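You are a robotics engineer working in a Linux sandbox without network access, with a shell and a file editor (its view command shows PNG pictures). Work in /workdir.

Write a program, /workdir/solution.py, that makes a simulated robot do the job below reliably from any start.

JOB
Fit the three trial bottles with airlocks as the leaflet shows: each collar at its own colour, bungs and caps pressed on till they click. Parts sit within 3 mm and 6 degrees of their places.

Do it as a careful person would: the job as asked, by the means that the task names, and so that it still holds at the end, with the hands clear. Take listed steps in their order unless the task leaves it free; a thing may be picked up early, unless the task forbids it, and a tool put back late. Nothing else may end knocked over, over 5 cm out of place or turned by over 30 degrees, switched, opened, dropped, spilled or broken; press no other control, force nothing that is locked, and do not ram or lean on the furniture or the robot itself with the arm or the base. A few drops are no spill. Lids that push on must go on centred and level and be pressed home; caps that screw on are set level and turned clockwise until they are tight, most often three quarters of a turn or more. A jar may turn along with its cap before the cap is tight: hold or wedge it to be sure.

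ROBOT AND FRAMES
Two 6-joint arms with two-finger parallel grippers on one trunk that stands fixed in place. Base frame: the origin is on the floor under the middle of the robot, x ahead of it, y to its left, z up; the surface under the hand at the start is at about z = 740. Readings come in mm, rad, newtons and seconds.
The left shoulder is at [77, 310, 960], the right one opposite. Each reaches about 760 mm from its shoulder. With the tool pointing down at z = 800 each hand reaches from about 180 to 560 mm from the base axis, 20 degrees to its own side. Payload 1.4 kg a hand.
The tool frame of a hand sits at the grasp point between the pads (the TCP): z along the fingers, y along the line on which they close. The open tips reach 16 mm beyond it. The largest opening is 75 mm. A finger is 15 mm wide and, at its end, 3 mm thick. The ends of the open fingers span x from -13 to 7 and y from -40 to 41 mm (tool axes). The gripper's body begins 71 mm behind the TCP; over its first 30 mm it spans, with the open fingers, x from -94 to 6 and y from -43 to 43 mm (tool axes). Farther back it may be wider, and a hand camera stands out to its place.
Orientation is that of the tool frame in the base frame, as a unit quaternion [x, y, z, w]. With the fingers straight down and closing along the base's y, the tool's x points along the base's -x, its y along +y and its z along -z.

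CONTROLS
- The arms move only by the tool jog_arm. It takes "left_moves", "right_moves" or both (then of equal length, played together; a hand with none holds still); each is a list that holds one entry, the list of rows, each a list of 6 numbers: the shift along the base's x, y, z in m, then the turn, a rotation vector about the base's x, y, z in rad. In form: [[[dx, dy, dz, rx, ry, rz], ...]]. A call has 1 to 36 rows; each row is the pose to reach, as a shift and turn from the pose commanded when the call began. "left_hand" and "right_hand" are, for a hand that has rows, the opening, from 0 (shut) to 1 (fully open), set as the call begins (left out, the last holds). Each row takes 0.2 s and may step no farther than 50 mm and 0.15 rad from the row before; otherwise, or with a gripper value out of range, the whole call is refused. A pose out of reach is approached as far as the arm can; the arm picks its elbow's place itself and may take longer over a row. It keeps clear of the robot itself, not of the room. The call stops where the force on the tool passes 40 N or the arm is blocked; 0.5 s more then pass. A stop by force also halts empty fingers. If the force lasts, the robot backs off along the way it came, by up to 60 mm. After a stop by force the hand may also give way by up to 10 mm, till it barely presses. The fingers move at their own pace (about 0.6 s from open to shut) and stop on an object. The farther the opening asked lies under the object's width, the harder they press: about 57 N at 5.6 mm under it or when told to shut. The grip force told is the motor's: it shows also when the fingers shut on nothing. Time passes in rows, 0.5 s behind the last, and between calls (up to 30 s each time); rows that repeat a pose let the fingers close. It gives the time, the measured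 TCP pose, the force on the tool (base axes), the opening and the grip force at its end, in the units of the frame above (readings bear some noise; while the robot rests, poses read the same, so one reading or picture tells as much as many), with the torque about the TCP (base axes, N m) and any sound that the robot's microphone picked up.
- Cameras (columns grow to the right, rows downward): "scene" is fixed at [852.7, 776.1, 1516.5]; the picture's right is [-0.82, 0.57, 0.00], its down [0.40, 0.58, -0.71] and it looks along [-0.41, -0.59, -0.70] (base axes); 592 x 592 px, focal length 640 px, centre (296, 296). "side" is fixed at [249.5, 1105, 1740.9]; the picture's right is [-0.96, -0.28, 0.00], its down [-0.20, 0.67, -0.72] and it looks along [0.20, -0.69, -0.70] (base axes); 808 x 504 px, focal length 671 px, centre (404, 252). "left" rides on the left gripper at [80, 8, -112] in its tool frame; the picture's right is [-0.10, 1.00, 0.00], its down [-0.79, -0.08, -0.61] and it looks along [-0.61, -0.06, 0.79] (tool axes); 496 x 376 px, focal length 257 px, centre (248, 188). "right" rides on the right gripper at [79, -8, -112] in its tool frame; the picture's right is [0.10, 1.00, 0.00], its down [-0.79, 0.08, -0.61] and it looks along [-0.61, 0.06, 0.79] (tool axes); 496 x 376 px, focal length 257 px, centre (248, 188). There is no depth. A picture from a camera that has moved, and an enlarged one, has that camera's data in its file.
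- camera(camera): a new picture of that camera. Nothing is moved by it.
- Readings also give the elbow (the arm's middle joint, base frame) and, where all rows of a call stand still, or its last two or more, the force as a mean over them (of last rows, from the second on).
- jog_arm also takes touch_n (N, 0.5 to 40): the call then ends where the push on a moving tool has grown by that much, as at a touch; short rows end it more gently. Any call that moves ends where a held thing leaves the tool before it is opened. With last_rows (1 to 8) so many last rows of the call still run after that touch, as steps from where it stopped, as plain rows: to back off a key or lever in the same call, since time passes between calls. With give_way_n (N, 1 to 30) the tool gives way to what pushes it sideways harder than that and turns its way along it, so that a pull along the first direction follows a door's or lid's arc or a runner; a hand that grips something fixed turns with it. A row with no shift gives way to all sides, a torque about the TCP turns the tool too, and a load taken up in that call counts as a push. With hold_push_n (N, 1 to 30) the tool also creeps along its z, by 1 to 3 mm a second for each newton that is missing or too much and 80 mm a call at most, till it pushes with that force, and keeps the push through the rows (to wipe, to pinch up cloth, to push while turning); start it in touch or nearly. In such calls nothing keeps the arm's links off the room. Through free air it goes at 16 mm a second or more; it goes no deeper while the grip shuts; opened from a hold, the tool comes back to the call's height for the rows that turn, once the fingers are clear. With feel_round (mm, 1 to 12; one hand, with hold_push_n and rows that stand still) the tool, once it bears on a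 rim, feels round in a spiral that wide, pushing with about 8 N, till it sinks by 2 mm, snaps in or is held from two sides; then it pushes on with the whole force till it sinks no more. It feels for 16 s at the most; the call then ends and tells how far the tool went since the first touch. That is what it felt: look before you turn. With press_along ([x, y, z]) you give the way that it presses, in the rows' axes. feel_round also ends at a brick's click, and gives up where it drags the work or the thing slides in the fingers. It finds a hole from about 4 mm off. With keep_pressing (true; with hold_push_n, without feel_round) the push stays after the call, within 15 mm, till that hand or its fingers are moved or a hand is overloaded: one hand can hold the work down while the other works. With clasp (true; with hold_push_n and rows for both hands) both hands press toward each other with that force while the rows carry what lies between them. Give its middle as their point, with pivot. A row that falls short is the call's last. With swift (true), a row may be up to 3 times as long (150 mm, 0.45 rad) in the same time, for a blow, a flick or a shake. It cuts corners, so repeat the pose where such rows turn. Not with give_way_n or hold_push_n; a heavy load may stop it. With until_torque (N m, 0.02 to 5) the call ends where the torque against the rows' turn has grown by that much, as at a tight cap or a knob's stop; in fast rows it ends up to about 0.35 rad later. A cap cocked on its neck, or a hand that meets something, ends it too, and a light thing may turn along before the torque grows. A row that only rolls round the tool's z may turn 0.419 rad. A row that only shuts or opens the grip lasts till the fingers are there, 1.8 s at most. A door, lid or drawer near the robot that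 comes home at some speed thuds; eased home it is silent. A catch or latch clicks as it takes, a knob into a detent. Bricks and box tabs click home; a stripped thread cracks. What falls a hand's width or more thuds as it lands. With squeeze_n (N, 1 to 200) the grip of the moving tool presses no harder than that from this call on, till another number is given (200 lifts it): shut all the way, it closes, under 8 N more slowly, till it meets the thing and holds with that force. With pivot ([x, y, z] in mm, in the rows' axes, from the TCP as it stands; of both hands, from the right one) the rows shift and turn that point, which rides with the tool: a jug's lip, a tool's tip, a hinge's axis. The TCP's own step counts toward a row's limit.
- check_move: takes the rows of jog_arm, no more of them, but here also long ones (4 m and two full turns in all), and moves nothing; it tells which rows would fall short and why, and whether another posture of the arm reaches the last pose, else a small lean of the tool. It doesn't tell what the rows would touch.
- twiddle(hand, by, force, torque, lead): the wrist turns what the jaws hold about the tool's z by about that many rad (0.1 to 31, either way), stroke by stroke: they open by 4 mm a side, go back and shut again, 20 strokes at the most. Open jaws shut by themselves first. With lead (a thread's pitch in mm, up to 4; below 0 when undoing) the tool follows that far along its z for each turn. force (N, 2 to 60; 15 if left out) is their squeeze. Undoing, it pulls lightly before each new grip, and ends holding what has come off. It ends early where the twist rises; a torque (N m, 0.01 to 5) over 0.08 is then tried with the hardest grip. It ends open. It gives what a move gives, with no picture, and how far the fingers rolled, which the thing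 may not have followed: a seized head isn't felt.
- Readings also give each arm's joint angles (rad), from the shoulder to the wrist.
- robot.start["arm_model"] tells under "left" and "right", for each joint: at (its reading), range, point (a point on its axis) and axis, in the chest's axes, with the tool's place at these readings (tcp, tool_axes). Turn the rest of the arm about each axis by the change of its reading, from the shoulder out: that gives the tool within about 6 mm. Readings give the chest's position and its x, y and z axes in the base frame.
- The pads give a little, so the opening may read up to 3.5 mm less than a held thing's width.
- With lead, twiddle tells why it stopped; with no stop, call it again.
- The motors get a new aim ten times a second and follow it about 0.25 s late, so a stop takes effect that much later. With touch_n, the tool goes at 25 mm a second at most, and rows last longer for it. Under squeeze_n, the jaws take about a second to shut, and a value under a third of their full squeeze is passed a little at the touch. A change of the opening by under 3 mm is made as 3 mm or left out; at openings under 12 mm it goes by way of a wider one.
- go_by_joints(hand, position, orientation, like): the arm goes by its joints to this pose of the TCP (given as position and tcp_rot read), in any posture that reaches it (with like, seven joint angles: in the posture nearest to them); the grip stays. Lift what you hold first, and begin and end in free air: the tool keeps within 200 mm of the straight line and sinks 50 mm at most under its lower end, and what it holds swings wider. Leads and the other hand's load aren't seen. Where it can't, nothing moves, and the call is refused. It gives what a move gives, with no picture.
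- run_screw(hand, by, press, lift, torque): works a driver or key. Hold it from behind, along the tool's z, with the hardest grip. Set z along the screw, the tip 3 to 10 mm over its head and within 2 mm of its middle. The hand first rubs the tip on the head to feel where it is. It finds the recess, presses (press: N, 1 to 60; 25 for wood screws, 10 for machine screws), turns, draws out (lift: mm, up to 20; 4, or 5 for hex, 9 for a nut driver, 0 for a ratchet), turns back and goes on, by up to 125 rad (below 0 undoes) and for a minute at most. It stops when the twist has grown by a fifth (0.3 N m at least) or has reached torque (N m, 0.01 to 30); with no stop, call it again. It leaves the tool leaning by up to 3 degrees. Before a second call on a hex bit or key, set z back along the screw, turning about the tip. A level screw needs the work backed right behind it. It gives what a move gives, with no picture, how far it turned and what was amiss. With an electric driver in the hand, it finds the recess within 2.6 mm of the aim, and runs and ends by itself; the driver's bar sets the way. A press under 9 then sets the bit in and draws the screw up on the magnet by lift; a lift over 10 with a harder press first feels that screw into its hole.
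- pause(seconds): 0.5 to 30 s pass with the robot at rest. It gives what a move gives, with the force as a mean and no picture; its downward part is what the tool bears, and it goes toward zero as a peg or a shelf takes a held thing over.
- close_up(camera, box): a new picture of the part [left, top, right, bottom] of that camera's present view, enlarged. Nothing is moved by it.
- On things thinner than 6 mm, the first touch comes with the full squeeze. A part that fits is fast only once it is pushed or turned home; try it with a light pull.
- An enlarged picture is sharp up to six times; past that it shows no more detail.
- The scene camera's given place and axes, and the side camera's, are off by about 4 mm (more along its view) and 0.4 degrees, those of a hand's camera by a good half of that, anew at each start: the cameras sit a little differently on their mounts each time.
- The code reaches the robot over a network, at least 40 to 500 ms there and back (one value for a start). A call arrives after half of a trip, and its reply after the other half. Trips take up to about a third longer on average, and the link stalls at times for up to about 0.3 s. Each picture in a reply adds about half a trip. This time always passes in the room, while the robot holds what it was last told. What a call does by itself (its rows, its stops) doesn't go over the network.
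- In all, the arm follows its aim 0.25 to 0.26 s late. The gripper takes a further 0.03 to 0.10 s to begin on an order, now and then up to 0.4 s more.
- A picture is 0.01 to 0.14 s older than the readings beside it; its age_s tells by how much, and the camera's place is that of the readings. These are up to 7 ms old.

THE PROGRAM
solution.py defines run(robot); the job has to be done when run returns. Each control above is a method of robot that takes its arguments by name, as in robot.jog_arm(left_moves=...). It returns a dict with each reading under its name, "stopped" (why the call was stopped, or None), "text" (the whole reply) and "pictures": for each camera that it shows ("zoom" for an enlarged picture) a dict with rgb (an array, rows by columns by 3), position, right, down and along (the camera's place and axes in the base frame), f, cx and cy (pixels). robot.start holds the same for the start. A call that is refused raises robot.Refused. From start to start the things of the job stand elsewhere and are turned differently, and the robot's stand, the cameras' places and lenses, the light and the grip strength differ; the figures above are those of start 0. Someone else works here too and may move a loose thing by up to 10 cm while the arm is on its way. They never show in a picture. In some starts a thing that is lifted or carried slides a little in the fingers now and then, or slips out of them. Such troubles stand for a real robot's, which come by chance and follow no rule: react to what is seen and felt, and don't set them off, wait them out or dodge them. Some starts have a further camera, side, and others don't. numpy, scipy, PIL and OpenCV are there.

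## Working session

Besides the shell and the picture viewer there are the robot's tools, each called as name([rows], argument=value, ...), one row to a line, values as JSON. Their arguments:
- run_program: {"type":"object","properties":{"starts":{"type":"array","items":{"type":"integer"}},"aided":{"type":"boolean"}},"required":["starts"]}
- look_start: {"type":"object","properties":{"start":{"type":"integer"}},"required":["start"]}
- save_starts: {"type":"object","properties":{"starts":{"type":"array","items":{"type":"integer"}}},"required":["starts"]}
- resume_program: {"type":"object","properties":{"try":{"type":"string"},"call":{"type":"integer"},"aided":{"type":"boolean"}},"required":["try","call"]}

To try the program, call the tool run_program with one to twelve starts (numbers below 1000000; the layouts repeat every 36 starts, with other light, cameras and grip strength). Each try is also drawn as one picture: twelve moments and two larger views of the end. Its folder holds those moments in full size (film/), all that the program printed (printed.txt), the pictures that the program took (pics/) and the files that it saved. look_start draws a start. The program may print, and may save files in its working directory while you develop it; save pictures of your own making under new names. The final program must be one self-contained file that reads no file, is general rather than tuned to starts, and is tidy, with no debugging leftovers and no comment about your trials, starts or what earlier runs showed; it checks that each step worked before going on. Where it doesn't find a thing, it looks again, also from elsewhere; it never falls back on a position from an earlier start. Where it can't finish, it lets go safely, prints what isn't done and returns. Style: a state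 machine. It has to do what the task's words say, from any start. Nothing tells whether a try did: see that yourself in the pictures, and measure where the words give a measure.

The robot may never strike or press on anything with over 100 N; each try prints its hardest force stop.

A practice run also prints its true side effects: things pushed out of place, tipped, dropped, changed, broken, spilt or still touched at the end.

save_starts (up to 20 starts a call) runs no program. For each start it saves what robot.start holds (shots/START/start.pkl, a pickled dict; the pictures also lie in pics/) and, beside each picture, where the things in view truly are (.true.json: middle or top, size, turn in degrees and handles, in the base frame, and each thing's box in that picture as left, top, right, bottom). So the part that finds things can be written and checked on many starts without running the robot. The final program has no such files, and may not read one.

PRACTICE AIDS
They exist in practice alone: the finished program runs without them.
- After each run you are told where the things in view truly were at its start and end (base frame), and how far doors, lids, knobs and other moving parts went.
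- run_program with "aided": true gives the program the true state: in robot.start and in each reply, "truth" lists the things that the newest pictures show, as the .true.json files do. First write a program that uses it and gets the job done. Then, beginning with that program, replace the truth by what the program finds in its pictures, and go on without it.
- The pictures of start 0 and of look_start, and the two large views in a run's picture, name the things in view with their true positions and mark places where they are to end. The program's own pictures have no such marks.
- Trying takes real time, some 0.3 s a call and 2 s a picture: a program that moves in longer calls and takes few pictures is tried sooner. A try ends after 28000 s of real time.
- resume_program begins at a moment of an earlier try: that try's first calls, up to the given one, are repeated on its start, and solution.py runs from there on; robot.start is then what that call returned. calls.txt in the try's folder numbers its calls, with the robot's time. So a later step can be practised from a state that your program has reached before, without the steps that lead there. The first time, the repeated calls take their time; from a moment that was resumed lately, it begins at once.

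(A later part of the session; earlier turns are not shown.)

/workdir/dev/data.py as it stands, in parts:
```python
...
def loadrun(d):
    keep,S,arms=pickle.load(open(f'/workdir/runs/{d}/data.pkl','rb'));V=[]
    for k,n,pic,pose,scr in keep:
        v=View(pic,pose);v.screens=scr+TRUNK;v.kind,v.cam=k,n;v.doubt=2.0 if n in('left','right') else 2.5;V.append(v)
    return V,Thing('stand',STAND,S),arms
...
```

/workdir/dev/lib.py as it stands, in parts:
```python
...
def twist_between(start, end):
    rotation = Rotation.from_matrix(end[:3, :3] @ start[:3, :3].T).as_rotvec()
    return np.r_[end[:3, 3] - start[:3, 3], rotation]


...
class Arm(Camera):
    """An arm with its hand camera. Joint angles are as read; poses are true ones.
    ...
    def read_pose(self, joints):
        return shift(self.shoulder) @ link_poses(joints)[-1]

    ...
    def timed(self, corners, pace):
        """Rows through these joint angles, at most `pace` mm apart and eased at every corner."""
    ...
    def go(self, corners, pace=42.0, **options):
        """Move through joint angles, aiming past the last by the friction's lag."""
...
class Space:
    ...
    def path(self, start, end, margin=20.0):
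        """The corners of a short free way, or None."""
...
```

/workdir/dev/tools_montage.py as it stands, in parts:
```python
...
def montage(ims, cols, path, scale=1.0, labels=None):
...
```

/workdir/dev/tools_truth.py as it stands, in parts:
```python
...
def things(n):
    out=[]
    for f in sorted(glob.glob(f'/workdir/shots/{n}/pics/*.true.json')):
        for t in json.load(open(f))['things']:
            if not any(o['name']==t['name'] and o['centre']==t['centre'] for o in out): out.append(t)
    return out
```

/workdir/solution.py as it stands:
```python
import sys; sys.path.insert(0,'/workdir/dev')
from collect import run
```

```bash
cd /workdir; cat src/50_finding.py src/60_planning.py dev/collect.py dev/util.py dev/data.py dev/m1.py dev/prof.py dev/build.py
```

```text
# ---------------------------------------------------------------------------------------------
# Finding things
# ---------------------------------------------------------------------------------------------

# Each colour's bounds in hue (degrees), saturation and value.
COLOURS = {
    "red label": ((-20, 13), (0.2, 1), (95, 256)), "yellow label": ((42, 65), (0.4, 1), (90, 256)),
    "green label": ((85, 175), (0.16, 1), (70, 256)), "brown": ((10, 34), (0.28, 0.8), (25, 170)),
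    "wood": ((26, 50), (0.2, 0.58), (135, 256))}
PLAN_CELL, PLAN_CORNER, PLAN_SIZE = 3.0, np.array([0.0, -600.0]), (350, 540)


def coloured(view, colour):
    """The mask of the pixels that have a named colour."""
    hue, saturation, value = view.hsv
    hues, saturations, values = COLOURS[colour]
    return (((hue - hues[0]) % 360 < hues[1] - hues[0]) & (saturation >= saturations[0])
            & (saturation <= saturations[1]) & (value >= values[0]) & (value < values[1]))


def plan_guesses(views, level, patches, headings, count=3):
    """Poses on a level where a pattern of (colour, xs, ys, weight) patches matches best."""
    colours = sorted({patch[0] for patch in patches})
    cells = PLAN_CORNER + PLAN_CELL * np.stack(np.indices(PLAN_SIZE), -1)
    cells = np.dstack([cells, np.full(PLAN_SIZE, level)])
    plan = np.zeros(PLAN_SIZE + (len(colours),), np.float32)
    for view in views:
        masks = np.dstack([coloured(view, colour) for colour in colours]).astype(np.float32)
        plan = np.maximum(plan, sample(masks, view.project(cells)).reshape(plan.shape))
    half = int(max(np.hypot(np.abs(xs).max(), np.abs(ys).max()) for _, xs, ys, _ in patches) / PLAN_CELL)
    pattern = np.zeros((2 * half + 1, 2 * half + 1, len(colours)), np.float32)
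    for colour, xs, ys, weight in patches:
        rows, columns = (slice(*np.int32(np.round(np.array(ends) / PLAN_CELL + half + 0.5))) for ends in (xs, ys))
        patch = pattern[rows, columns, colours.index(colour)]
        patch += weight / patch.size
    guesses = []
    for heading in headings:
        turning = cv2.getRotationMatrix2D((half, half), heading / DEG, 1)
        scores = cv2.matchTemplate(plan, cv2.warpAffine(pattern, turning, pattern.shape[:2]), cv2.TM_CCORR)
        best = np.array(np.unravel_index(scores.argmax(), scores.shape))
        guesses.append((scores.max(), leaning(cells[tuple(best + half)], heading)))
    return [pose for _, pose in sorted(guesses, key=lambda guess: -guess[0])[:count]]


def find_stand(view, guess=None, lean=0.0, others=()):
    """The stand as a view shows it whose camera may lean by `lean`; or None."""
    if guess is None:
        patches = [("brown", (-126, 126), (-22, 42), 1.0)] + [
            (f"{colour} label", (x - 28, x + 28), (y - 8, y + 8), 1.0) for colour, (x, y, _) in LABELS.items()]
        top, = plan_guesses([view], TABLE_TOP + 30, patches, np.arange(0, 360, 4) * DEG, 1)
        guess = Thing("stand", STAND, top @ shift(-15 * UP))
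    leans = np.linspace(-lean, lean, 1 + 2 * int(np.ceil(lean / (3.5 * DEG))))
    guesses = [guess.at(nudge(guess.pose, np.r_[farther * (guess.place - view.eye), x, y, heading]))
               for farther in (leans if lean else (-0.015, 0, 0.015)) for x in leans for y in leans
               for heading in np.array([-1.7, 0, 1.7]) * DEG]
    seen = best_fit(guesses, [view], 9, (10, 3 * DEG), (3, 2.5, 2, 1.5, 1.5, 1, 1), others)
    return seen if seen.match > 0.5 and seen.seen > 600 else None
# ---------------------------------------------------------------------------------------------
# Planning: viewpoints, paths, grasps and routes
# ---------------------------------------------------------------------------------------------

JOINT_LEVERS = np.array([450, 420, 330, 230, 170, 110])
SIGHT = turn(EY, -14 * DEG)
RANDOM = np.random.default_rng(0)


def travel(start, end):
    """A measure in mm of how far the arm moves between two sets of joint angles."""
    return norm((end - start) * JOINT_LEVERS)


def viewpoints(arm, place, distances, slants):
    """Joint angles from which the hand's camera sees a place in front of the fingers."""
    headings, rolls = np.arange(16) * np.pi / 8, np.arange(12) * np.pi / 6
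    distance, slant, heading, roll = np.reshape(np.meshgrid(distances, slants, headings, rolls), (4, -1))
    sights = leaning(place, heading, np.pi - slant) @ turn(UP, roll) @ shift(-distance[:, None] * UP)
    joints, room = arm.solve(sights @ inverse(shift(arm.mount[:3, 3]) @ SIGHT))
    return joints[room > 0.05]


class Space:
    """The free space of an arm among obstacles, with the fingers' opening and a held thing."""

    def __init__(self, arm, obstacles, opening, held=None):
        self.arm, self.obstacles, self.opening = arm, obstacles, opening
        self.load = np.zeros((0, 3)) if held is None else apply(held.pose, held.shape.surface(9))

    def gaps(self, joints, enough=30.0):
        centres, radii = self.arm.balls(joints, self.opening)
        centres = np.concatenate([centres, apply(self.arm.pose(joints), self.load)], -2)
        return clearance(centres, np.r_[radii, np.ones(len(self.load))], self.obstacles, enough)

    def free(self, start, end, margin):
        """Whether the straight way keeps the margin, or near a tighter end about as much as it."""
        length = travel(start, end)
        far = np.linspace(0, length, int(length / 14) + 3)
        gaps = self.gaps(start + far[:, None] / max(length, 1e-6) * (end - start))
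        needed = np.minimum(gaps[0] + 0.15 * far, gaps[-1] + 0.15 * (length - far)) - 1
        return (gaps >= np.minimum(needed, margin)).all()

    def detours(self, ends, count):
        """Clear waypoints: above and behind the ends, and at random round about them."""
        poses = self.arm.pose(ends)
        raised = [shift(up * UP) @ poses @ shift(-back * UP)
                  for up, back in ((50, 0), (110, 0), (180, 0), (0, 60), (60, 60), (130, 80))]
        joints, room = self.arm.solve(np.concatenate(raised))
        mixed = ends[0] + RANDOM.uniform(-0.1, 1.1, (count, 6)) * (ends[1] - ends[0])
        mixed += RANDOM.normal([0, -0.35, 0, 0.2, 0, 0], [0.25, 0.25, 0.35, 0.35, 0.25, 0.3], (count, 6))
        joints = np.vstack([joints[room > 0], mixed[self.arm.solve(self.arm.pose(mixed))[1] > 0.03]])
        return joints[self.gaps(joints) > 22]

    def path(self, start, end, margin=20.0):
        """The corners of a short free way, or None."""
        if self.free(start, end, margin):
            return [end]
        for count in (30, 120):
            nodes = np.vstack([start, end, self.detours(np.array([start, end]), count)])
            lengths, checked = travel(nodes[:, None], nodes) + 60, set()
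            for _ in range(150):
                total, before = dijkstra(lengths, indices=1, return_predecessors=True)
                if not np.isfinite(total[0]):
                    break
                way = [0]
                while way[-1] != 1:
                    way.append(before[way[-1]])
                for a, b in zip(way, way[1:]):
                    if (a, b) not in checked and not self.free(nodes[a], nodes[b], margin):
                        lengths[a, b] = lengths[b, a] = np.inf
                        break
                    checked.add((a, b))
                else:
                    return list(nodes[way[1:]])
        return None
from lib import *
import pickle,time
np.set_printoptions(precision=2,suppress=True,linewidth=170)
def run(robot):
    out=open('out.txt','w');P=lambda *a:print(*a,file=out,flush=True)
    arms={h:Arm(robot,h) for h in('left','right')};cams=[Camera(robot,c) for c in('scene','side') if c in robot.start['pictures']]
    obst=TRUNK+[Thing('blanket',box((100,1000),(-700,1400),(700,865)),np.eye(4)),Thing('far',box((640,1000),(-200,700),(700,1150)),np.eye(4))]
    other=lambda a:arms['left' if a.name=='right' else 'right']
    def move(a,q):
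        t=time.process_time();w=Space(a,obst+[other(a).bulk()],75).path(a.joints,q)
        if w is None: P('no path');return False
        t=time.process_time()-t;a.go(w);e=twist_between(a.pose(q),a.pose());P('  move',len(w),'%.2fs'%t,e[:3],a.reply['stopped'],a.reply['clock']);return True
    park=lambda a:move(a,np.array([a.side*1.0,-.2,1.75,1.2,0,0]))
    def screens(v,a=None): v.screens=[b.bulk() for b in arms.values() if b is not a]+(a.fingers() if a else [])+TRUNK;return v
    for a in arms.values(): park(a)
    data=[];stand=None
    for c in cams:
        v=screens(c.take());data.append(('full',c.name,v));F=find_stand(v)
        if F is None: P(c.name,'no stand');continue
        w=screens(c.take(c.window(F.thing.corners,15)));w.doubt=.01;F2=find_stand(w,F.thing);data.append(('stand',c.name,w))
        if stand is None:
            p=w.on_level(w.project(apply(F2.thing.pose,15*UP)),770)-15*UP;stand=F2.thing.at(leaning(p,np.arctan2(F2.thing.pose[1,0],F2.thing.pose[0,0])))
        c.learn(w,F2,stand);P(c.name,F.match,F2.match,F2.thing.place,F2.thing.axis,stand.place,c.errors/c.spread)
    for a in arms.values():
        Q=viewpoints(a,stand.place,(270,340,420),np.radians([10,25,40,52]));Q=Q[Space(a,obst+[other(a).bulk()],75).gaps(Q)>25]
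        C=a.pose(Q)@a.mount;loc=apply(inverse(C),stand.corners);px=loc[...,:2]/loc[...,2:]*257+[248,188]
        vis=((px[...,1]>8)&(px[...,1]<150)).sum(1);P(a.name,len(Q),np.bincount(vis));done=[]
        for i in range(7):
            if not done: k=np.argmin(travel(a.joints,Q)/300-vis)
            else: k=np.argmax(np.min([norm((Q-q)*[1,1,1,1,1.3,.6]) for q in done],0)*(vis>=min(4,vis.max())))
            done.append(Q[k])
            if not move(a,Q[k]): continue
            if a.mount is a.told_mount: P('mount',a.check_mount(),a.mount[:3,3]-a.told_mount[:3,3])
            t=time.process_time();v=screens(a.take(a.window(stand.corners,15 if a.sightings else 60)),a);v.doubt=.01
            F=find_stand(v,None,6*DEG) if not a.sightings else find_stand(v,stand) if len(a.sightings)>3 else find_stand(v,None,3*DEG);data.append(('stand',a.name,v))
            if F is None: P('not found',np.degrees(Q[k]));continue
            a.learn(v,F,stand);P(np.degrees(Q[k]).round(),'%.2f %d'%(F.match,F.seen),twist_between(stand.pose,F.thing.pose)*[1,1,1,57.3,57.3,57.3],'%.1fs'%(time.process_time()-t))
        P('errors',a.errors/a.spread)
        for x in (330,500,660):
            p=np.array([x,stand.place[1]+a.side*300,745.]);Q=viewpoints(a,p,(380,),np.radians([5,15,25,35]));Q=Q[Space(a,obst+[other(a).bulk()],75).gaps(Q)>25]
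            C=a.pose(Q)@a.mount;k=np.argmin(abs(C[:,0,0])*3+norm(C[:,:2,3]-p[:2])/400+travel(a.joints,Q)/3000)
            if move(a,Q[k]):
                for l in (0,149,298): data.append(('tile',a.name,screens(a.take([l,0,l+198,150]),a)))
        park(a)
    for c in cams:
        for x,y in itertools.product((340,600),(-330,0,330)):
            w=c.window(np.array([[x+i,stand.place[1]+y+j,760] for i in(-140,140) for j in(-180,180)]),0)
            if w is not None: data.append(('tile',c.name,screens(c.take(w))))
    keep=[(k,n,v.picture,{**arms,**{c.name:c for c in cams}}[n].corrected(camera_pose(v.picture),{**arms,**{c.name:c for c in cams}}[n].errors),v.screens[:-2]) for k,n,v in data]
    pickle.dump((keep,stand.pose,{n:(a.errors,a.sightings,a.mount) for n,a in arms.items()}),open('data.pkl','wb'))
import sys,json,glob,pickle,numpy as np,cv2
sys.path.insert(0,'/workdir/dev')
from tools_montage import *
from tools_truth import *
np.set_printoptions(precision=2,suppress=True,linewidth=170)
def loadpic(f):
    c={k:(np.array(v) if isinstance(v,list) else v) for k,v in json.load(open(f[:-4]+'.json')).items()}
    c['rgb']=cv2.imread(f)[...,::-1].copy();return c
def proj(c,X):
    D=np.asarray(X,float)-c['position'];z=D@c['along']
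    return np.stack([c['cx']+c['f']*(D@c['right'])/z,c['cy']+c['f']*(D@c['down'])/z],-1)
def rectify(c,o,ex,ey,w,h,s):
    u,v=np.meshgrid((np.arange(int(w*s))+.5)/s-w/2,(np.arange(int(h*s))+.5)/s-h/2)
    P=proj(c,np.array(o)+u[...,None]*ex+v[...,None]*ey)-0.5
    return cv2.remap(c['rgb'],P[...,0].astype('f'),P[...,1].astype('f'),cv2.INTER_CUBIC)
def save(p,im): cv2.imwrite(p,im[...,::-1])
from util import *
from lib import *
from prof import draw,crop
def loadrun(d):
    keep,S,arms=pickle.load(open(f'/workdir/runs/{d}/data.pkl','rb'));V=[]
    for k,n,pic,pose,scr in keep:
        v=View(pic,pose);v.screens=scr+TRUNK;v.kind,v.cam=k,n;v.doubt=2.0 if n in('left','right') else 2.5;V.append(v)
    return V,Thing('stand',STAND,S),arms
RUNS=sorted(os.path.basename(d[:-9]) for d in glob.glob('/workdir/runs/01[0-2]*/data.pkl')) if (os:=__import__('os')) else 0
from data import *
def plan(V,z,x0,x1,y0,y1,s):
    g=np.stack(np.meshgrid(np.arange(x1,x0,-1/s),np.arange(y1,y0,-1/s),indexing='ij'),-1);g=np.dstack([g,np.full(g.shape[:2],z)]);out=np.zeros(g.shape,'uint8')
    for v in V:
        u=v.project(g);m=((u>1)&(u<v.size-1)).all(-1);out[m]=cv2.remap(v.rgb,(u-.5).astype('f'),None,cv2.INTER_LINEAR)[m]
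    for x in range(int(x0//50*50+50),int(x1),50): r=int((x1-x)*s);cv2.line(out,(0,r),(10,r),(255,0,0));cv2.putText(out,str(x),(12,r+4),0,.4,(255,0,0))
    for y in range(int(y0//50*50+50),int(y1),50): c=int((y1-y)*s);cv2.line(out,(c,0),(c,10),(255,0,0));cv2.putText(out,str(y),(c-12,22),0,.4,(255,0,0))
    return out
if __name__=='__main__':
  V,S,_=loadrun('011_start2');ims=[]
  for cam in('scene','side'):
    W=[v for v in V if v.cam==cam and v.kind=='full']+[v for v in V if v.cam==cam and v.kind=='tile']
    ims.append(plan(W,750,220,1020,-320,880,1))
  montage(ims,1,'/workdir/tmp/a.png')
from util import *
from lib import *
import kin0
PR={
'bung':[(4.75,0),(9.3,0),(10.8,2.5),(10.8,14),(16.2,14),(17,14.8),(17,24.2),(16.2,25),(6.2,25),(4.75,23)],
'bell':[(8,0),(10.5,0),(10.5,24.7),(9.7,25.5),(0,25.5),(0,23.5),(8,23.5)],
'body':[(0,0),(3.3,0),(4.4,1.5),(4.4,20),(16,20),(16,63),(14,63),(14,23),(6,23),(6,51),(0,51)],
'cap':[(16.5,0),(18.5,0),(18.5,10),(17.5,11),(0,11),(0,9),(16.5,9)],
'collar':[(16,0),(21,0),(21,10.2),(20.2,11),(17,11),(16,10)],
'bottle':[(0,0),(24,0),(26,2),(26,72),(25,76),(21,79),(14,81),(14,94),(15,95),(15,99),(14,100),(11.5,100),(11,99),(11,80),(0,80)]}
CAL={(6,'left'):[0.19,0.55,-0.2,3.72,0.51,3.68,12.39,-0.99,-1.38],(6,'right'):[-0.85,0.1,0.13,-0.84,-0.63,3.33,-7.97,4.09,2.68],(0,'left'):[-0.06,-0.26,0.66,1.42,1.04,-1.8,9.43,5.19,-1.07],(0,'right'):[-0.55,0.08,-0.81,5.53,0.56,1.83,10.96,-1.59,-9.07]}
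def T_(p,R): T=np.eye(4);T[:3,:3]=R;T[:3,3]=p;return T
def draw(v,th,others=(),s=2,im=None,col=(0,255,0)):
    if im is None: im=cv2.resize(v.rgb,None,fx=s,fy=s,interpolation=cv2.INTER_CUBIC)
    for u in v.outline(th,1.0,others)[1]: cv2.circle(im,(int(u[0]*s),int(u[1]*s)),1,col,-1)
    return im
def crop(im,u,r,out=300): return cv2.resize(cv2.getRectSubPix(im,(int(2*r),int(2*r)),(float(u[0]),float(u[1]))),(out,out),interpolation=cv2.INTER_AREA)
if __name__=='__main__':
  data=[]
  for n in (6,0):
    log=pickle.load(open(f'/workdir/runs/006_start{n}/log.pkl','rb'))
    for i,l in enumerate(log):
        if l[0]!='part' or 'stand' in l[3]['name']: continue
        t=l[3];kind=t['name'].split()[-1];P=camera_pose(l[2])
        if l[1] in('left','right'):
            x=np.array(CAL[n,l[1]]);q=log[i-1][3];A=T_(*kin0.fk(l[1],q));B=shift(x[6:])@T_(*kin0.fk(l[1],q+x[:6]*DEG));P=B@inverse(A)@P
        v=View(l[2],P,3.0);sh=Lathe(PR[kind],kind=='body');best=None
        for hd in (np.radians(t['yaw']+np.array([90,-90])) if 0 else np.arange(0,6.28,.2) if t['tilt'] else [0]):
            th=Thing(kind,sh,leaning(t['centre'],hd,t['tilt']*DEG));_,u,nn=v.outline(th,2)
            if len(u)<10: continue
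            g=np.arange(-14,14.1,.5)*v.scale(th.place);G=np.stack(np.meshgrid(g,g),-1).reshape(-1,1,2)
            sc=(sample(v.directions,u+G)*doubled(nn)).sum(2).mean(1);k=sc.argmax()
            if best is None or sc[k]>best[0]: best=(sc[k],th,G[k,0])
        if best is None: continue
        sc,th,d=best;p=th.place+v.pose[:3,:2]@d/v.scale(th.place);th=th.at(shift(p-th.place)@th.pose)
        F=fit(th,[v],np.array([2,2,2]+[.1 if t['tilt'] else .005]*3),[2,2,1.5,1,1,.7,.5])
        data.append((kind,v,F,t,l[1],n,i))
  pickle.dump(data,open('/workdir/tmp/prof.pkl','wb'))
  D=sorted([d for d in data if d[4] in('left','right')],key=lambda d:d[0])
  montage([crop(draw(v,F.thing),v.project(F.thing.place)*2,F.thing.shape.bound*v.scale(F.thing.place)*2.3) for k,v,F,*_ in D],6,'/workdir/tmp/a.png',1,['%s %.2f'%(d[0],d[2].match) for d in D])
import glob,sys
def source(): return '\n\n'.join(open(f).read().rstrip('\n')+'\n' for f in sorted(glob.glob('/workdir/src/[0-9]*.py')))
def load():
    s=source();open('/workdir/dev/lib.py','w').write(s)
if __name__=='__main__':
    load()
    if len(sys.argv)>1: open('/workdir/solution.py','w').write(source())
```

View /workdir/start0/pics/000_scene.png

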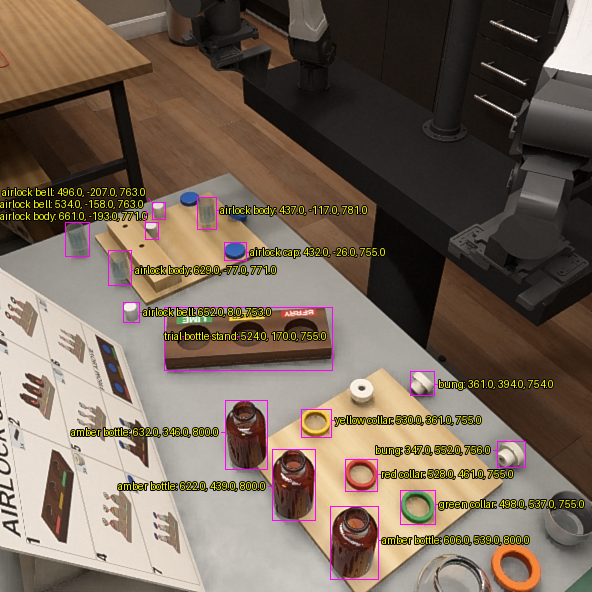

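```bash
cd /workdir; cat dev/tools_truth.py dev/tools_montage.py; python3 -c "
import sys;sys.path.insert(0,'dev')
from util import *
for t in things(2): print(t)
"; ls runs; ls runs/011_start2; ls runs/011_start2/pics | head -5; ls shots/2 shots/2/pics
```

```text
import json,glob
def things(n):
    out=[]
    for f in sorted(glob.glob(f'/workdir/shots/{n}/pics/*.true.json')):
        for t in json.load(open(f))['things']:
            if not any(o['name']==t['name'] and o['centre']==t['centre'] for o in out): out.append(t)
    return out
import sys, pickle, numpy as np, cv2
def montage(ims, cols, path, scale=1.0, labels=None):
    ims=[cv2.resize(i,None,fx=scale,fy=scale,interpolation=cv2.INTER_AREA if scale<1 else cv2.INTER_CUBIC) if scale!=1 else i.copy() for i in ims]
    h=max(i.shape[0] for i in ims); w=max(i.shape[1] for i in ims)
    rows=(len(ims)+cols-1)//cols
    out=np.zeros((rows*h,cols*w,3),np.uint8)
    for k,i in enumerate(ims):
        if i.ndim==2: i=np.dstack([i]*3)
        i=np.ascontiguousarray(i)
        if labels: cv2.putText(i,str(labels[k]),(4,16),cv2.FONT_HERSHEY_SIMPLEX,0.55,(0,255,0),2)
        out[(k//cols)*h:(k//cols)*h+i.shape[0],(k%cols)*w:(k%cols)*w+i.shape[1]]=i
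    cv2.imwrite(path,out[...,::-1])
def load(n): return pickle.load(open(f'/workdir/shots/{n}/start.pkl','rb'))
{'name': 'trial bottle stand', 'centre': [476.0, 153.0, 755.0], 'size': [256.0, 88.0, 30.0], 'yaw': 43.0, 'tilt': 0, 'foot_top_z': [740.0, 770.0], 'box': [8, 142, 142, 236]}
{'name': 'amber bottle', 'centre': [547.0, 499.0, 800.0], 'size': [52.0, 52.0, 100.0], 'yaw': -91.0, 'tilt': 0, 'foot_top_z': [750.0, 850.0], 'box': [276, 217, 310, 274]}
{'name': 'red collar', 'centre': [498.0, 405.0, 755.0], 'size': [42.0, 42.0, 11.0], 'yaw': -172.0, 'tilt': 0, 'foot_top_z': [750.0, 761.0], 'box': [226, 199, 250, 220]}
{'name': 'airlock body', 'centre': [581.0, -243.0, 771.0], 'size': [32.0, 32.0, 63.0], 'yaw': 121.0, 'tilt': 0, 'foot_top_z': [740.0, 803.0]}
{'name': 'airlock bell', 'centre': [296.0, -9.0, 753.0], 'size': [21.0, 21.0, 26.0], 'yaw': 7.0, 'tilt': 0, 'foot_top_z': [740.0, 765.0]}
{'name': 'amber bottle', 'centre': [622.0, 431.0, 790.0], 'size': [52.0, 52.0, 100.0], 'yaw': 49.0, 'tilt': 0, 'foot_top_z': [740.0, 840.0], 'box': [242, 242, 269, 296]}
{'name': 'yellow collar', 'centre': [477.0, 315.0, 755.0], 'size': [42.0, 42.0, 11.0], 'yaw': 161.0, 'tilt': 0, 'foot_top_z': [750.0, 761.0], 'box': [190, 193, 199, 213]}
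{'name': 'airlock body', 'centre': [614.0, 105.0, 756.0], 'size': [32.0, 32.0, 63.0], 'yaw': 17.0, 'tilt': 90, 'foot_top_z': [734.0, 778.0]}
{'name': 'airlock bell', 'centre': [608.0, -150.0, 753.0], 'size': [21.0, 21.0, 26.0], 'yaw': 1.0, 'tilt': 0, 'foot_top_z': [740.0, 765.0]}
{'name': 'amber bottle', 'centre': [662.0, 329.0, 777.0], 'size': [52.0, 52.0, 100.0], 'yaw': 83.0, 'tilt': 74, 'foot_top_z': [729.0, 826.0], 'box': [193, 250, 223, 299]}
{'name': 'green collar', 'centre': [481.0, 484.0, 755.0], 'size': [42.0, 42.0, 11.0], 'yaw': 157.0, 'tilt': 0, 'foot_top_z': [750.0, 761.0], 'box': [271, 190, 295, 212]}
{'name': 'airlock body', 'centre': [592.0, -79.0, 771.0], 'size': [32.0, 32.0, 63.0], 'yaw': 88.0, 'tilt': 0, 'foot_top_z': [740.0, 803.0], 'box': [0, 246, 24, 274]}
{'name': 'airlock bell', 'centre': [304.0, -196.0, 753.0], 'size': [21.0, 21.0, 26.0], 'yaw': 135.0, 'tilt': 0, 'foot_top_z': [740.0, 765.0]}
{'name': 'bung', 'centre': [357.0, 536.0, 762.0], 'size': [34.0, 34.0, 25.0], 'yaw': 90.0, 'tilt': 0, 'foot_top_z': [750.0, 775.0], 'box': [309, 125, 335, 150]}
{'name': 'airlock cap', 'centre': [317.0, -71.0, 751.0], 'size': [38.0, 38.0, 11.0], 'yaw': 156.0, 'tilt': 17, 'foot_top_z': [738.0, 763.0]}
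{'name': 'bung', 'centre': [381.0, 420.0, 762.0], 'size': [34.0, 34.0, 25.0], 'yaw': -91.0, 'tilt': 0, 'foot_top_z': [750.0, 775.0], 'box': [229, 145, 252, 168]}
003_start7
004_start0
005_start23
005_start7
006_start0
006_start6
007_start0
008_start0
009_start0
009_start6
010_start8
011_start18
011_start2
011_start21
011_start33
calls.txt
data.pkl
film
film.png
out.txt
pics
printed.txt
solution.py
000_left.json
000_left.png
000_right.json
000_right.png
000_scene.json
shots/2:
pics
start.pkl

shots/2/pics:
000_left.json
000_left.png
000_left.true.json
000_right.json
000_right.png
000_right.true.json
000_scene.json
000_scene.png
000_scene.true.json
000_side.json
000_side.png
000_side.true.json
```

```bash
cd /workdir/dev; python3 build.py; python3 -c "
from data import *
V,S,_=loadrun('011_start33')
print([(v.kind,v.cam) for v in V if v.kind!='stand'])
T=[v for v in V if v.kind=='tile' and v.cam=='scene']
montage([v.rgb for v in T],3,'/workdir/tmp/a.png',0.9)
T=[v for v in V if v.kind=='tile' and v.cam in('left','right')]
montage([v.rgb for v in T],3,'/workdir/tmp/b.png',0.7)
"
```

```text
[('full', 'scene'), ('full', 'side'), ('tile', 'left'), ('tile', 'left'), ('tile', 'left'), ('tile', 'left'), ('tile', 'left'), ('tile', 'left'), ('tile', 'left'), ('tile', 'left'), ('tile', 'left'), ('tile', 'right'), ('tile', 'right'), ('tile', 'right'), ('tile', 'right'), ('tile', 'right'), ('tile', 'right'), ('tile', 'right'), ('tile', 'right'), ('tile', 'right'), ('tile', 'scene'), ('tile', 'scene'), ('tile', 'scene'), ('tile', 'scene'), ('tile', 'scene'), ('tile', 'scene'), ('tile', 'side'), ('tile', 'side'), ('tile', 'side'), ('tile', 'side'), ('tile', 'side'), ('tile', 'side')]
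```

View /workdir/tmp/a.png

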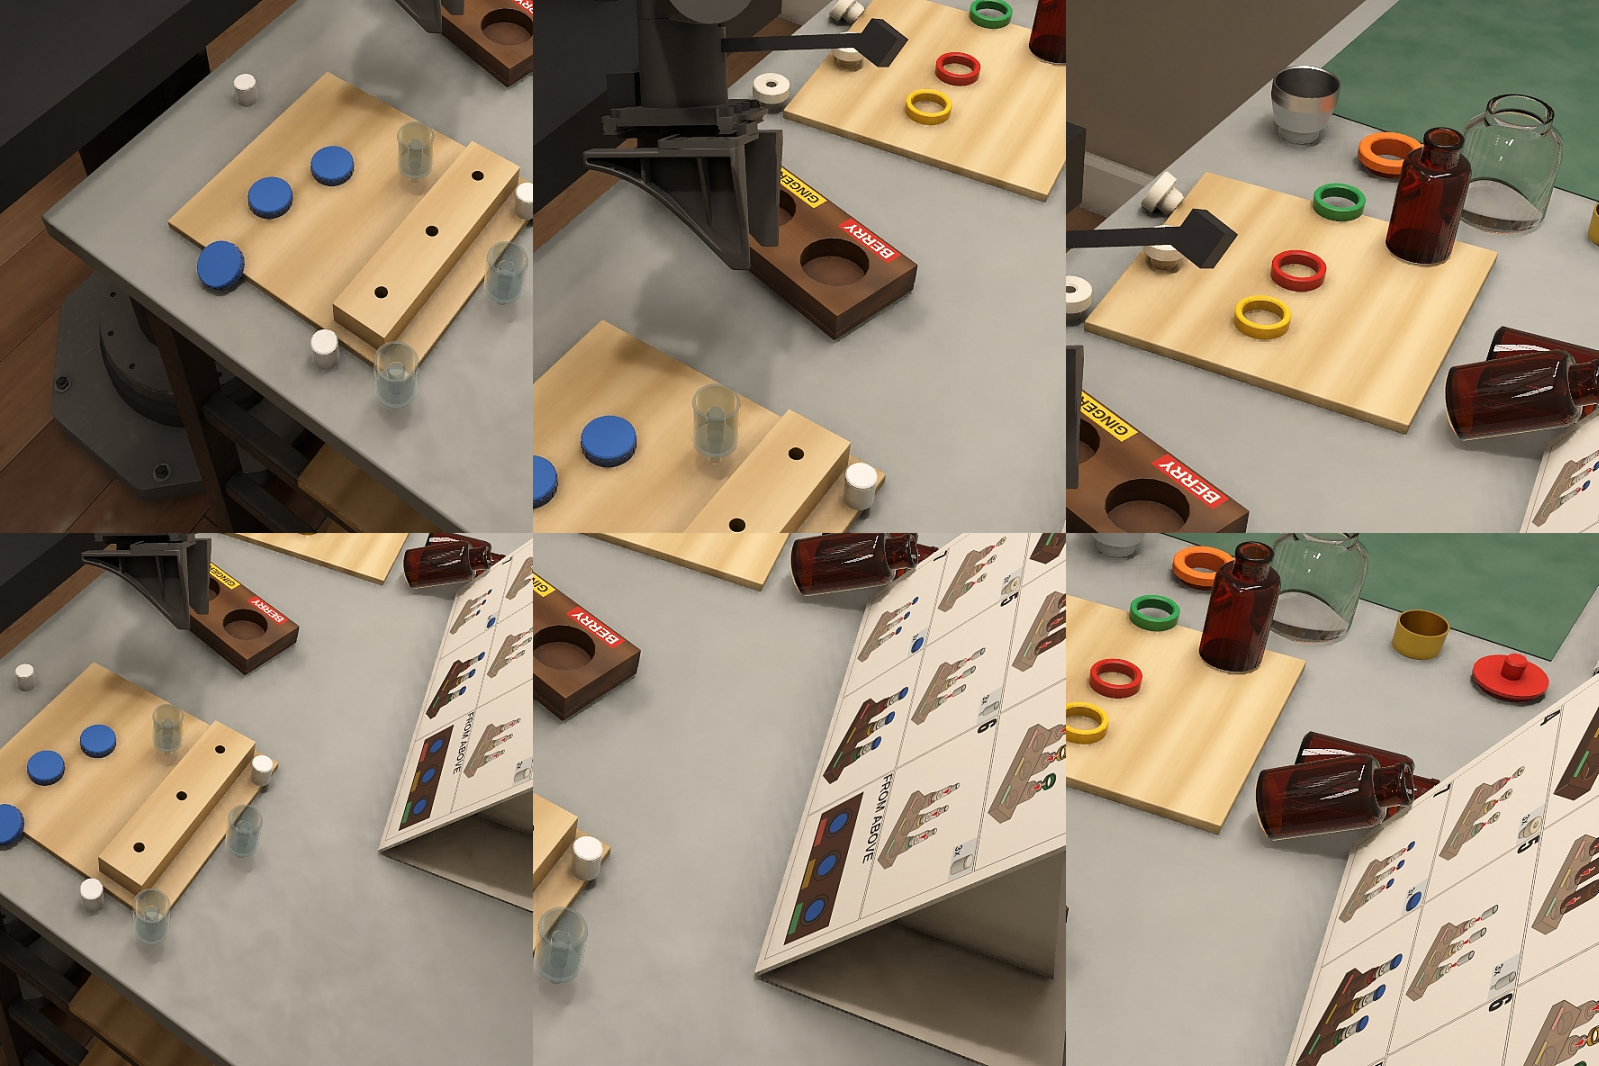

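View /workdir/tmp/b.png

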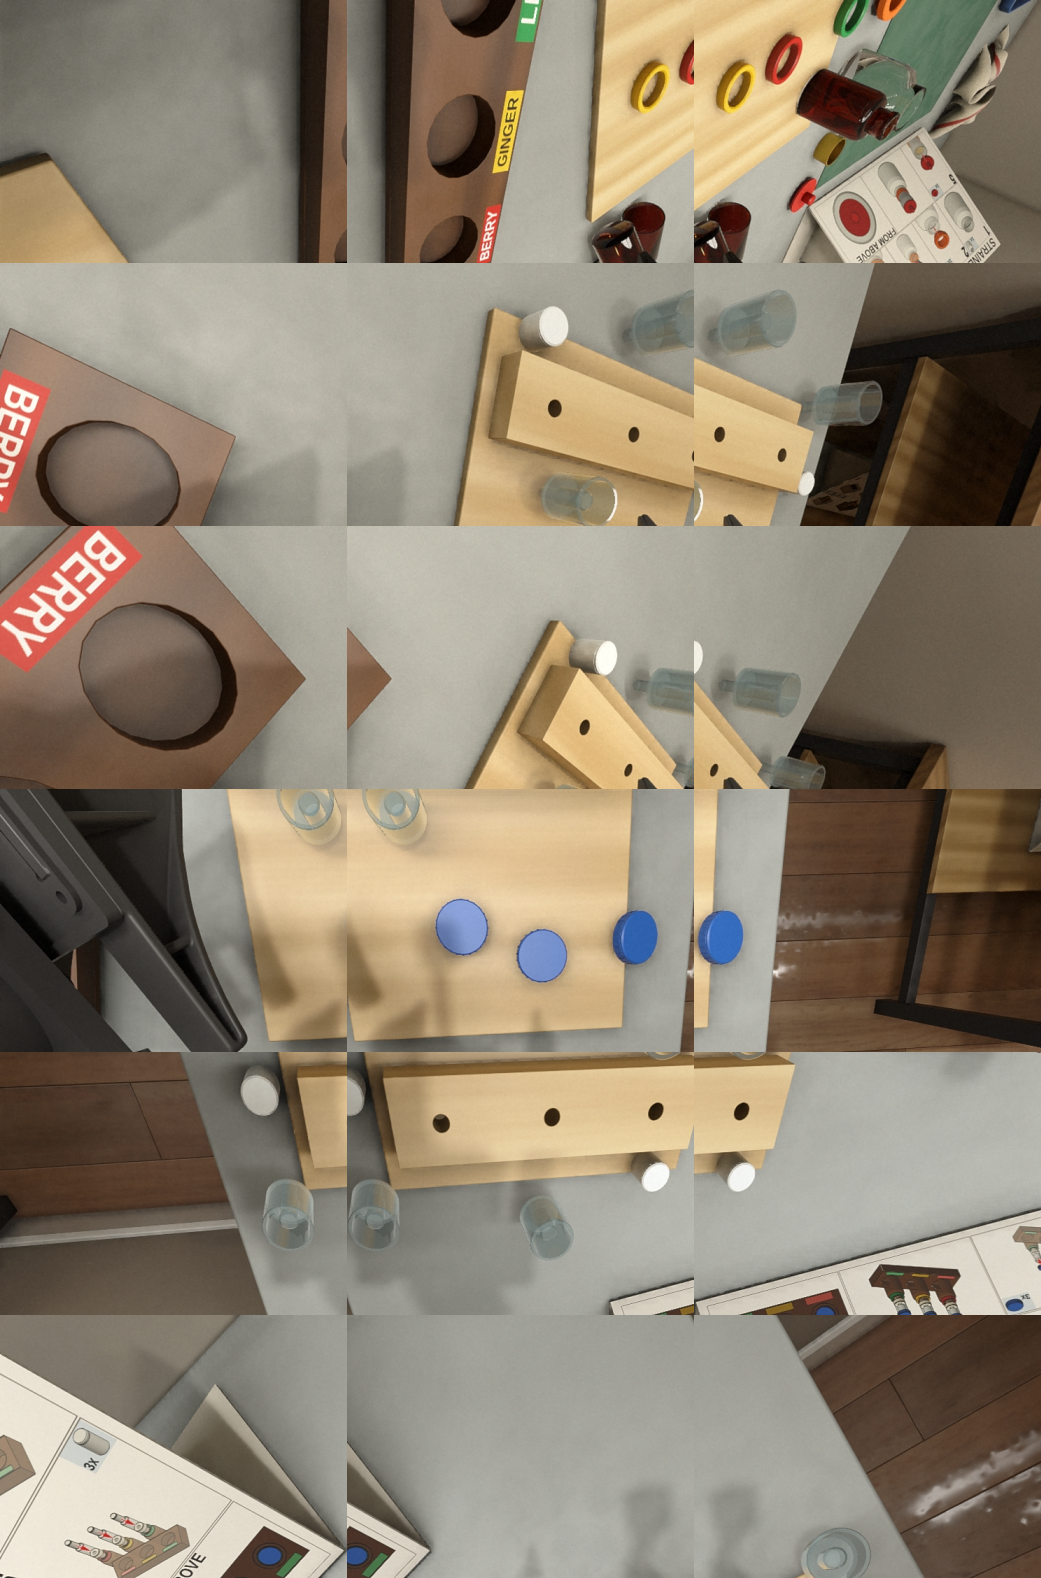

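```bash
cd /workdir; cut -c1-150 runs/011_start33/out.txt | head -40; df -h /workdir | tail -1; du -sh runs shots
```

```text
  move 1 0.00s [-0.32 -0.11  0.68] None 3.0
  move 1 0.00s [-2.42 -0.19 -1.02] None 6.7
scene 0.8022901351006095 0.7409568330710781 [290.37 208.94 744.92] [-0.    0.01  1.  ] [296.26 199.35 755.  ] [ 1.05 -2.16  0.36  0.88  0.28 -0.02]
side 0.7650695301723057 0.7618144496457789 [306.16 197.34 731.42] [-0.02  0.05  1.  ] [296.26 199.35 755.  ] [ 1.06 -1.2   5.21  1.38  0.77 -1.63]
left 218 [18 11 20 14 49 17 47  8 34]
  move 1 0.00s [ 0.05  0.35 -1.3 ] None 16.1
mount True [-2.58 -0.13 -0.08]
[ 38.   9. 121.  69.  33. -37.] 0.76 1832 [-10.7   34.32 -14.01   2.57  -3.04  -1.21] 3.2s
  move 1 0.00s [-16.08  29.79 -23.74] None 23.8
[-94. -33. 149.  66. -34.  45.] 0.65 1338 [ 2.98 -5.38  8.36  0.32 -0.56 -0.08] 2.7s
  move 1 0.00s [ -28.78   47.26 -115.  ] None 27.6
[ -29.  -44.  123.   80.   -6. -107.] 0.66 1299 [-0.85  0.53  1.51  0.65 -0.04 -0.04] 2.7s
  move 1 0.00s [ -46.31  -31.33 -107.82] None 31.4
[-17. -47. 125.  82.   6. 107.] 0.64 1299 [-0.84  0.51  1.59  1.01 -0.15 -0.02] 2.7s
  move 1 0.00s [ -42.69  -32.07 -117.23] None 37.5
not found [-48.4   16.98  93.2   80.11 -13.79  16.62]
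  move 1 0.00s [  9.67 -76.5  -72.79] None 39.7
[ 32. -72. 156.  74.  27. -91.] 0.74 1268 [-1.39 -0.01 -0.73  0.12 -0.57  0.2 ] 0.3s
  move 2 0.01s [  36.74 -124.74  -30.11] None 44.9
[-33. -70. 153.  60.  -7.  -9.] 0.77 688 [ 3.08 -3.86 -2.31 -0.96  0.17  0.43] 0.3s
errors [ 0.47 -1.1   0.41  1.12  1.04 -0.25  2.2  -1.29 -0.54  0.27 -0.19  0.16 -0.1  -0.42 -2.22 -1.12  0.01]
  move 2 0.01s [ -20.24 -402.66  -56.35] None 47.1
  move 1 0.00s [ -54.06 -406.62  -75.44] None 52.9
  move 2 0.01s [-143.81 -404.46  -67.76] None 56.5
  move 2 0.01s [ 161.94 -436.86 -142.56] None 59.9
right 9 [0 0 5 2 0 0 1 0 1]
  move 2 0.02s [-1.43  0.4  -0.34] None 65.2
mount True [ 1.32 -2.52  0.84]
[ 82.   2. 108.  38.  22.  31.] 0.76 1151 [ 0.07 10.02 -3.41 -1.84 -0.16  1.76] 3.1s
  move 1 0.00s [-0.47 -1.03 -0.7 ] None 71.3
[ 77.  -8. 123.  27.  13. -22.] 0.74 1688 [-0.88  0.31 -1.23 -0.11  0.21  0.08] 2.8s
  move 1 0.00s [-0.15  0.28 -0.79] None 78.0
[  83.    1.  110.   40.   20. -107.] 0.81 1019 [-3.53  4.37 -4.13  1.37 -0.21  0.53] 2.7s
  move 1 0.00s [ 0.25 -0.22 -0.29] None 82.0
[  83.    1.  110.   40.   20. -107.] 0.78 968 [ 1.01  1.95 -3.8   1.27 -0.14  0.12] 2.6s
  move 1 0.00s [-0.15  0.19  0.  ] None 86.0
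[  83.    1.  110.   40.   20. -107.] 0.78 976 [ 0.27  2.05 -3.7   1.19 -0.01  0.13] 0.2s
  move 1 0.00s [-0.55 -0.59 -1.62] None 87.5
[  83.    1.  110.   40.   20. -107.] 0.81 980 [-0.66  1.99 -3.1   0.85  0.16  0.29] 0.2s
  move 1 0.00s [-0.25 -0.7  -1.52] None 89.0
/dev/vda        252G  3.2G   78G   4% /
677M	runs
176M	shots
```

```bash
cd /workdir; sed -n 8,30p runs/011_start33/calls.txt | cut -c1-330; grep -h -o "short[^\"]*" runs/*/calls.txt | head
```

```text
8 16.2 s camera
9 16.5 s close_up
10 23.8 s jog_arm
11 24.0 s close_up
12 27.6 s jog_arm
13 27.8 s close_up
14 31.4 s jog_arm
15 31.6 s close_up
16 37.5 s jog_arm
17 37.6 s close_up
18 39.7 s jog_arm
19 39.9 s close_up
20 44.9 s jog_arm
21 45.0 s close_up
22 47.1 s jog_arm
23 47.3 s close_up
24 47.5 s close_up
25 47.8 s close_up
26 52.9 s jog_arm
27 53.1 s close_up
28 53.3 s close_up
29 53.6 s close_up
30 54.6 s jog_arm
```

```bash
cd /workdir; cat > dev/exp1.py <<'E'
from lib import *
np.set_printoptions(precision=2,suppress=True,linewidth=170)
def run(robot):
    out=open('out.txt','w');P=lambda *a:print(*a,file=out,flush=True)
    arms={h:Arm(robot,h) for h in('left','right')}
    for a in arms.values(): a.go([np.array([a.side*1.0,-.2,1.75,1.2,0,0])])
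    a=arms['left']
    for q in ([38,9,121,69,33,-37],[-94,-33,149,66,-34,45],[-29,-44,123,80,-6,-107]):
        rows=[(twist_between(a.read_pose(a.aim),p)*[1e-3,1e-3,1e-3,1,1,1]).tolist() for p in a.read_pose(np.array(a.timed([a.aim,np.radians(q)],42)))]
        P('CHECK',robot.check_move(left_moves=[rows[:36]])['text'])
        a.go([np.radians(q)]);P(q,np.degrees(a.joints),np.degrees(a.reply['left_joint angles']));P(a.reply['text'])
E
cat > solution.py <<'E'
import sys;sys.path.insert(0,'/workdir/dev')
from exp1 import run
E
```

```text
(no output)
```

run_program(starts=[33])

```text
start 33: the program ran to its end; ended at 15 s after 8 calls; force stops 0; side effects: none; picture: runs/012_start33/film.png
truly, at the start (base frame, mm): trial bottle stand middle [290.0, 218.0, 755.0], turned 165.0 degrees; amber bottle middle [380.0, 594.0, 800.0], turned 0.0 degrees; red collar middle [320.0, 502.0, 755.0], turned -62.0 degrees; airlock body middle [500.0, -179.0, 771.0], turned -131.0 degrees; airlock bell middle [435.0, -182.0, 753.0], turned 16.0 degrees; amber bottle middle [534.0, 478.0, 765.0], turned 101.0 degrees; yellow collar middle [326.0, 432.0, 755.0], turned 87.0 degrees; airlock body middle [520.0, -60.0, 771.0], turned -101.0 degrees; airlock bell middle [203.0, -17.0, 753.0], turned 142.0 degrees; amber bottle middle [527.0, 426.0, 785.0], turned 171.0 degrees; green collar middle [302.0, 609.0, 755.0], turned -54.0 degrees; airlock body middle [396.0, -8.0, 781.0], turned 176.0 degrees; airlock bell middle [492.0, 23.0, 763.0], turned 146.0 degrees; bung middle [182.0, 534.0, 754.0], turned 102.0 degrees; airlock cap middle [329.0, -41.0, 755.0], turned -107.0 degrees; bung middle [227.0, 456.0, 762.0], turned -96.0 degrees
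truly, at the end (base frame, mm): trial bottle stand middle [290.0, 218.0, 755.0], turned 165.0 degrees; amber bottle middle [380.0, 594.0, 800.0], turned 0.0 degrees; red collar middle [320.0, 502.0, 755.0], turned -62.0 degrees; airlock body middle [500.0, -179.0, 771.0], turned -131.0 degrees; airlock bell middle [435.0, -182.0, 753.0], turned 16.0 degrees; amber bottle middle [534.0, 478.0, 765.0], turned 101.0 degrees; yellow collar middle [326.0, 432.0, 755.0], turned 87.0 degrees; airlock body middle [520.0, -60.0, 771.0], turned -101.0 degrees; airlock bell middle [203.0, -17.0, 753.0], turned 142.0 degrees; amber bottle middle [527.0, 426.0, 785.0], turned 171.0 degrees; green collar middle [302.0, 609.0, 755.0], turned -54.0 degrees; airlock body middle [396.0, -8.0, 781.0], turned 176.0 degrees; airlock bell middle [492.0, 23.0, 763.0], turned 146.0 degrees; bung middle [182.0, 534.0, 754.0], turned 102.0 degrees; airlock cap middle [329.0, -41.0, 755.0], turned -107.0 degrees; bung middle [227.0, 456.0, 762.0], turned -96.0 degrees
```

```bash
cd /workdir; cat runs/012_start33/out.txt | cut -c1-900
```

```text
CHECK every row is in reach
[38, 9, 121, 69, 33, -37] [ 37.84   9.29 120.77  68.77  32.6  -37.02] [-37.82   9.22   0.   120.78  68.7   57.41  37.13]
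clock: 9.9
left_position: [279.4, 328.9, 931.1]
left_tcp_rot: [-0.612, 0.724, -0.278, -0.155]
left_force: [-2.0, 0.3, 2.1]
left_wrist_torque: [0.06, 0.05, -0.05]
left_gripper_width: 75.1
left_grip_force: 0.1
left_joint angles: [-0.66, 0.161, 0.0, 2.108, 1.199, 1.002, 0.648]
left_elbow: [109.1, 338.1, 1221.0]
right_position: [199.8, -521.0, 1044.3]
right_tcp_rot: [0.473, 0.859, -0.1, 0.166]
right_force: [0.9, -2.4, 2.7]
right_wrist_torque: [0.05, 0.07, -0.06]
right_gripper_width: 75.1
right_grip_force: 0.1
right_joint angles: [-0.997, -0.201, 0.0, 1.752, 1.201, 1.588, 0.007]
right_elbow: [41.9, -272.8, 1219.1]
left joints allow a turn about the tool's z of: [2.967, -1.396]
chest position: [-0.1, 0.1, 960.1]
chest axes: [[1.0, 0.0, 0.0], [0.0, 1.0, 0.0], [0.0, 0.0, 1.0]]
CHECK left hand would fall short: row 17, 18, 19, 20, 21, 22, 23, 24, 25, 27, 28, 29, 30, 31, 32, 33, 34 (row 17: the arm would meet the robot's body; short by 2.0 mm and 0.07 rad; another posture of the arm reaches the last pose)
[-94, -33, 149, 66, -34, 45] [-24.89 -10.75 134.24  67.55   1.59   1.52] [ 24.81 -10.77   0.   134.19  67.61  88.41  -1.49]
clock: 14.2
left_position: [166.4, 246.9, 906.9]
left_tcp_rot: [0.226, 0.969, 0.006, -0.097]
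left_force: [4.5, -1.2, 1.7]
left_wrist_torque: [0.01, 0.06, 0.09]
left_gripper_width: 75.1
left_grip_force: 0.1
left_joint angles: [0.433, -0.188, 0.0, 2.342, 1.18, 1.543, -0.026]
left_elbow: [33.0, 312.0, 1219.0]
left hand out of reach, approached as far as the arm can: row 17 (row 17: the arm would meet the robot's body; short by 2.0 mm and 0.087 rad)
right_position: [199.8, -521.0, 1044.3]
right_tcp_rot: [0.473, 0.859, -0.1, 0.166]
right_force: [1.2, -1.8, 1.6]
right_wrist_torque: [0.03, 0.06, -0.09]
right_gripper_width: 75.1
right_grip_force: 0.1
right_joint angles: [-0.997, -0.201, 0.0, 1.752, 1.201, 1.588, 0.007]
right_elbow: [42.1, -271.9, 1219.1]
left joints allow a turn about the tool's z of: [1.745, -1.745]
chest position: [-0.1, 0.1, 960.1]
chest axes: [[1.0, 0.0, 0.0], [0.0, 1.0, 0.0], [0.0, 0.0, 1.0]]
CHECK left hand would fall short: row 1, 2, 3, 4, 5, 6, 7, 8, 9, 10, 11, 12, 13, 14, 15, 16, 17, 18, 19, 20, 21, 22, 23, 24, 25, 26, 27, 28, 29, 30, 31, 32 (row 1: the arm would meet the robot's body; short by 2.0 mm and 0.052 rad; no clear posture reaches the last pose from here)
[-29, -44, 123, 80, -6, -107] [-24.98 -10.7  134.22  67.57   1.37   1.52] [ 24.81 -10.77   0.   134.19  67.61  88.58  -1.6 ]
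clock: 15.2
left_position: [166.6, 247.3, 906.9]
left_tcp_rot: [0.227, 0.969, 0.008, -0.097]
left_force: [3.3, -1.6, 1.4]
left_wrist_torque: [-0.04, 0.09, 0.09]
left_gripper_width: 75.1
left_grip_force: 0.1
left_joint angles: [0.433, -0.188, 0.0, 2.342, 1.18, 1.546, -0.028]
left_elbow: [33.0, 312.0, 1219.0]
left hand out of reach, approached as far as the arm can: row 1 (row 1: the arm would meet the robot's body; short by 3.0 mm and 0.07 rad)
right_position: [199.8, -521.0, 1044.3]
right_tcp_rot: [0.473, 0.859, -0.1, 0.166]
right_force: [0.8, -1.0, 1.1]
right_wrist_torque: [0.04, 0.08, -0.07]
right_gripper_width: 75.1
right_grip_force: 0.1
right_joint angles: [-0.997, -0.201, 0.0, 1.752, 1.201, 1.588, 0.007]
right_elbow: [42.1, -271.9, 1219.1]
left joints allow a turn about the tool's z of: [1.745, -1.745]
chest position: [-0.1, 0.1, 960.1]
chest axes: [[1.0, 0.0, 0.0], [0.0, 1.0, 0.0], [0.0, 0.0, 1.0]]
```

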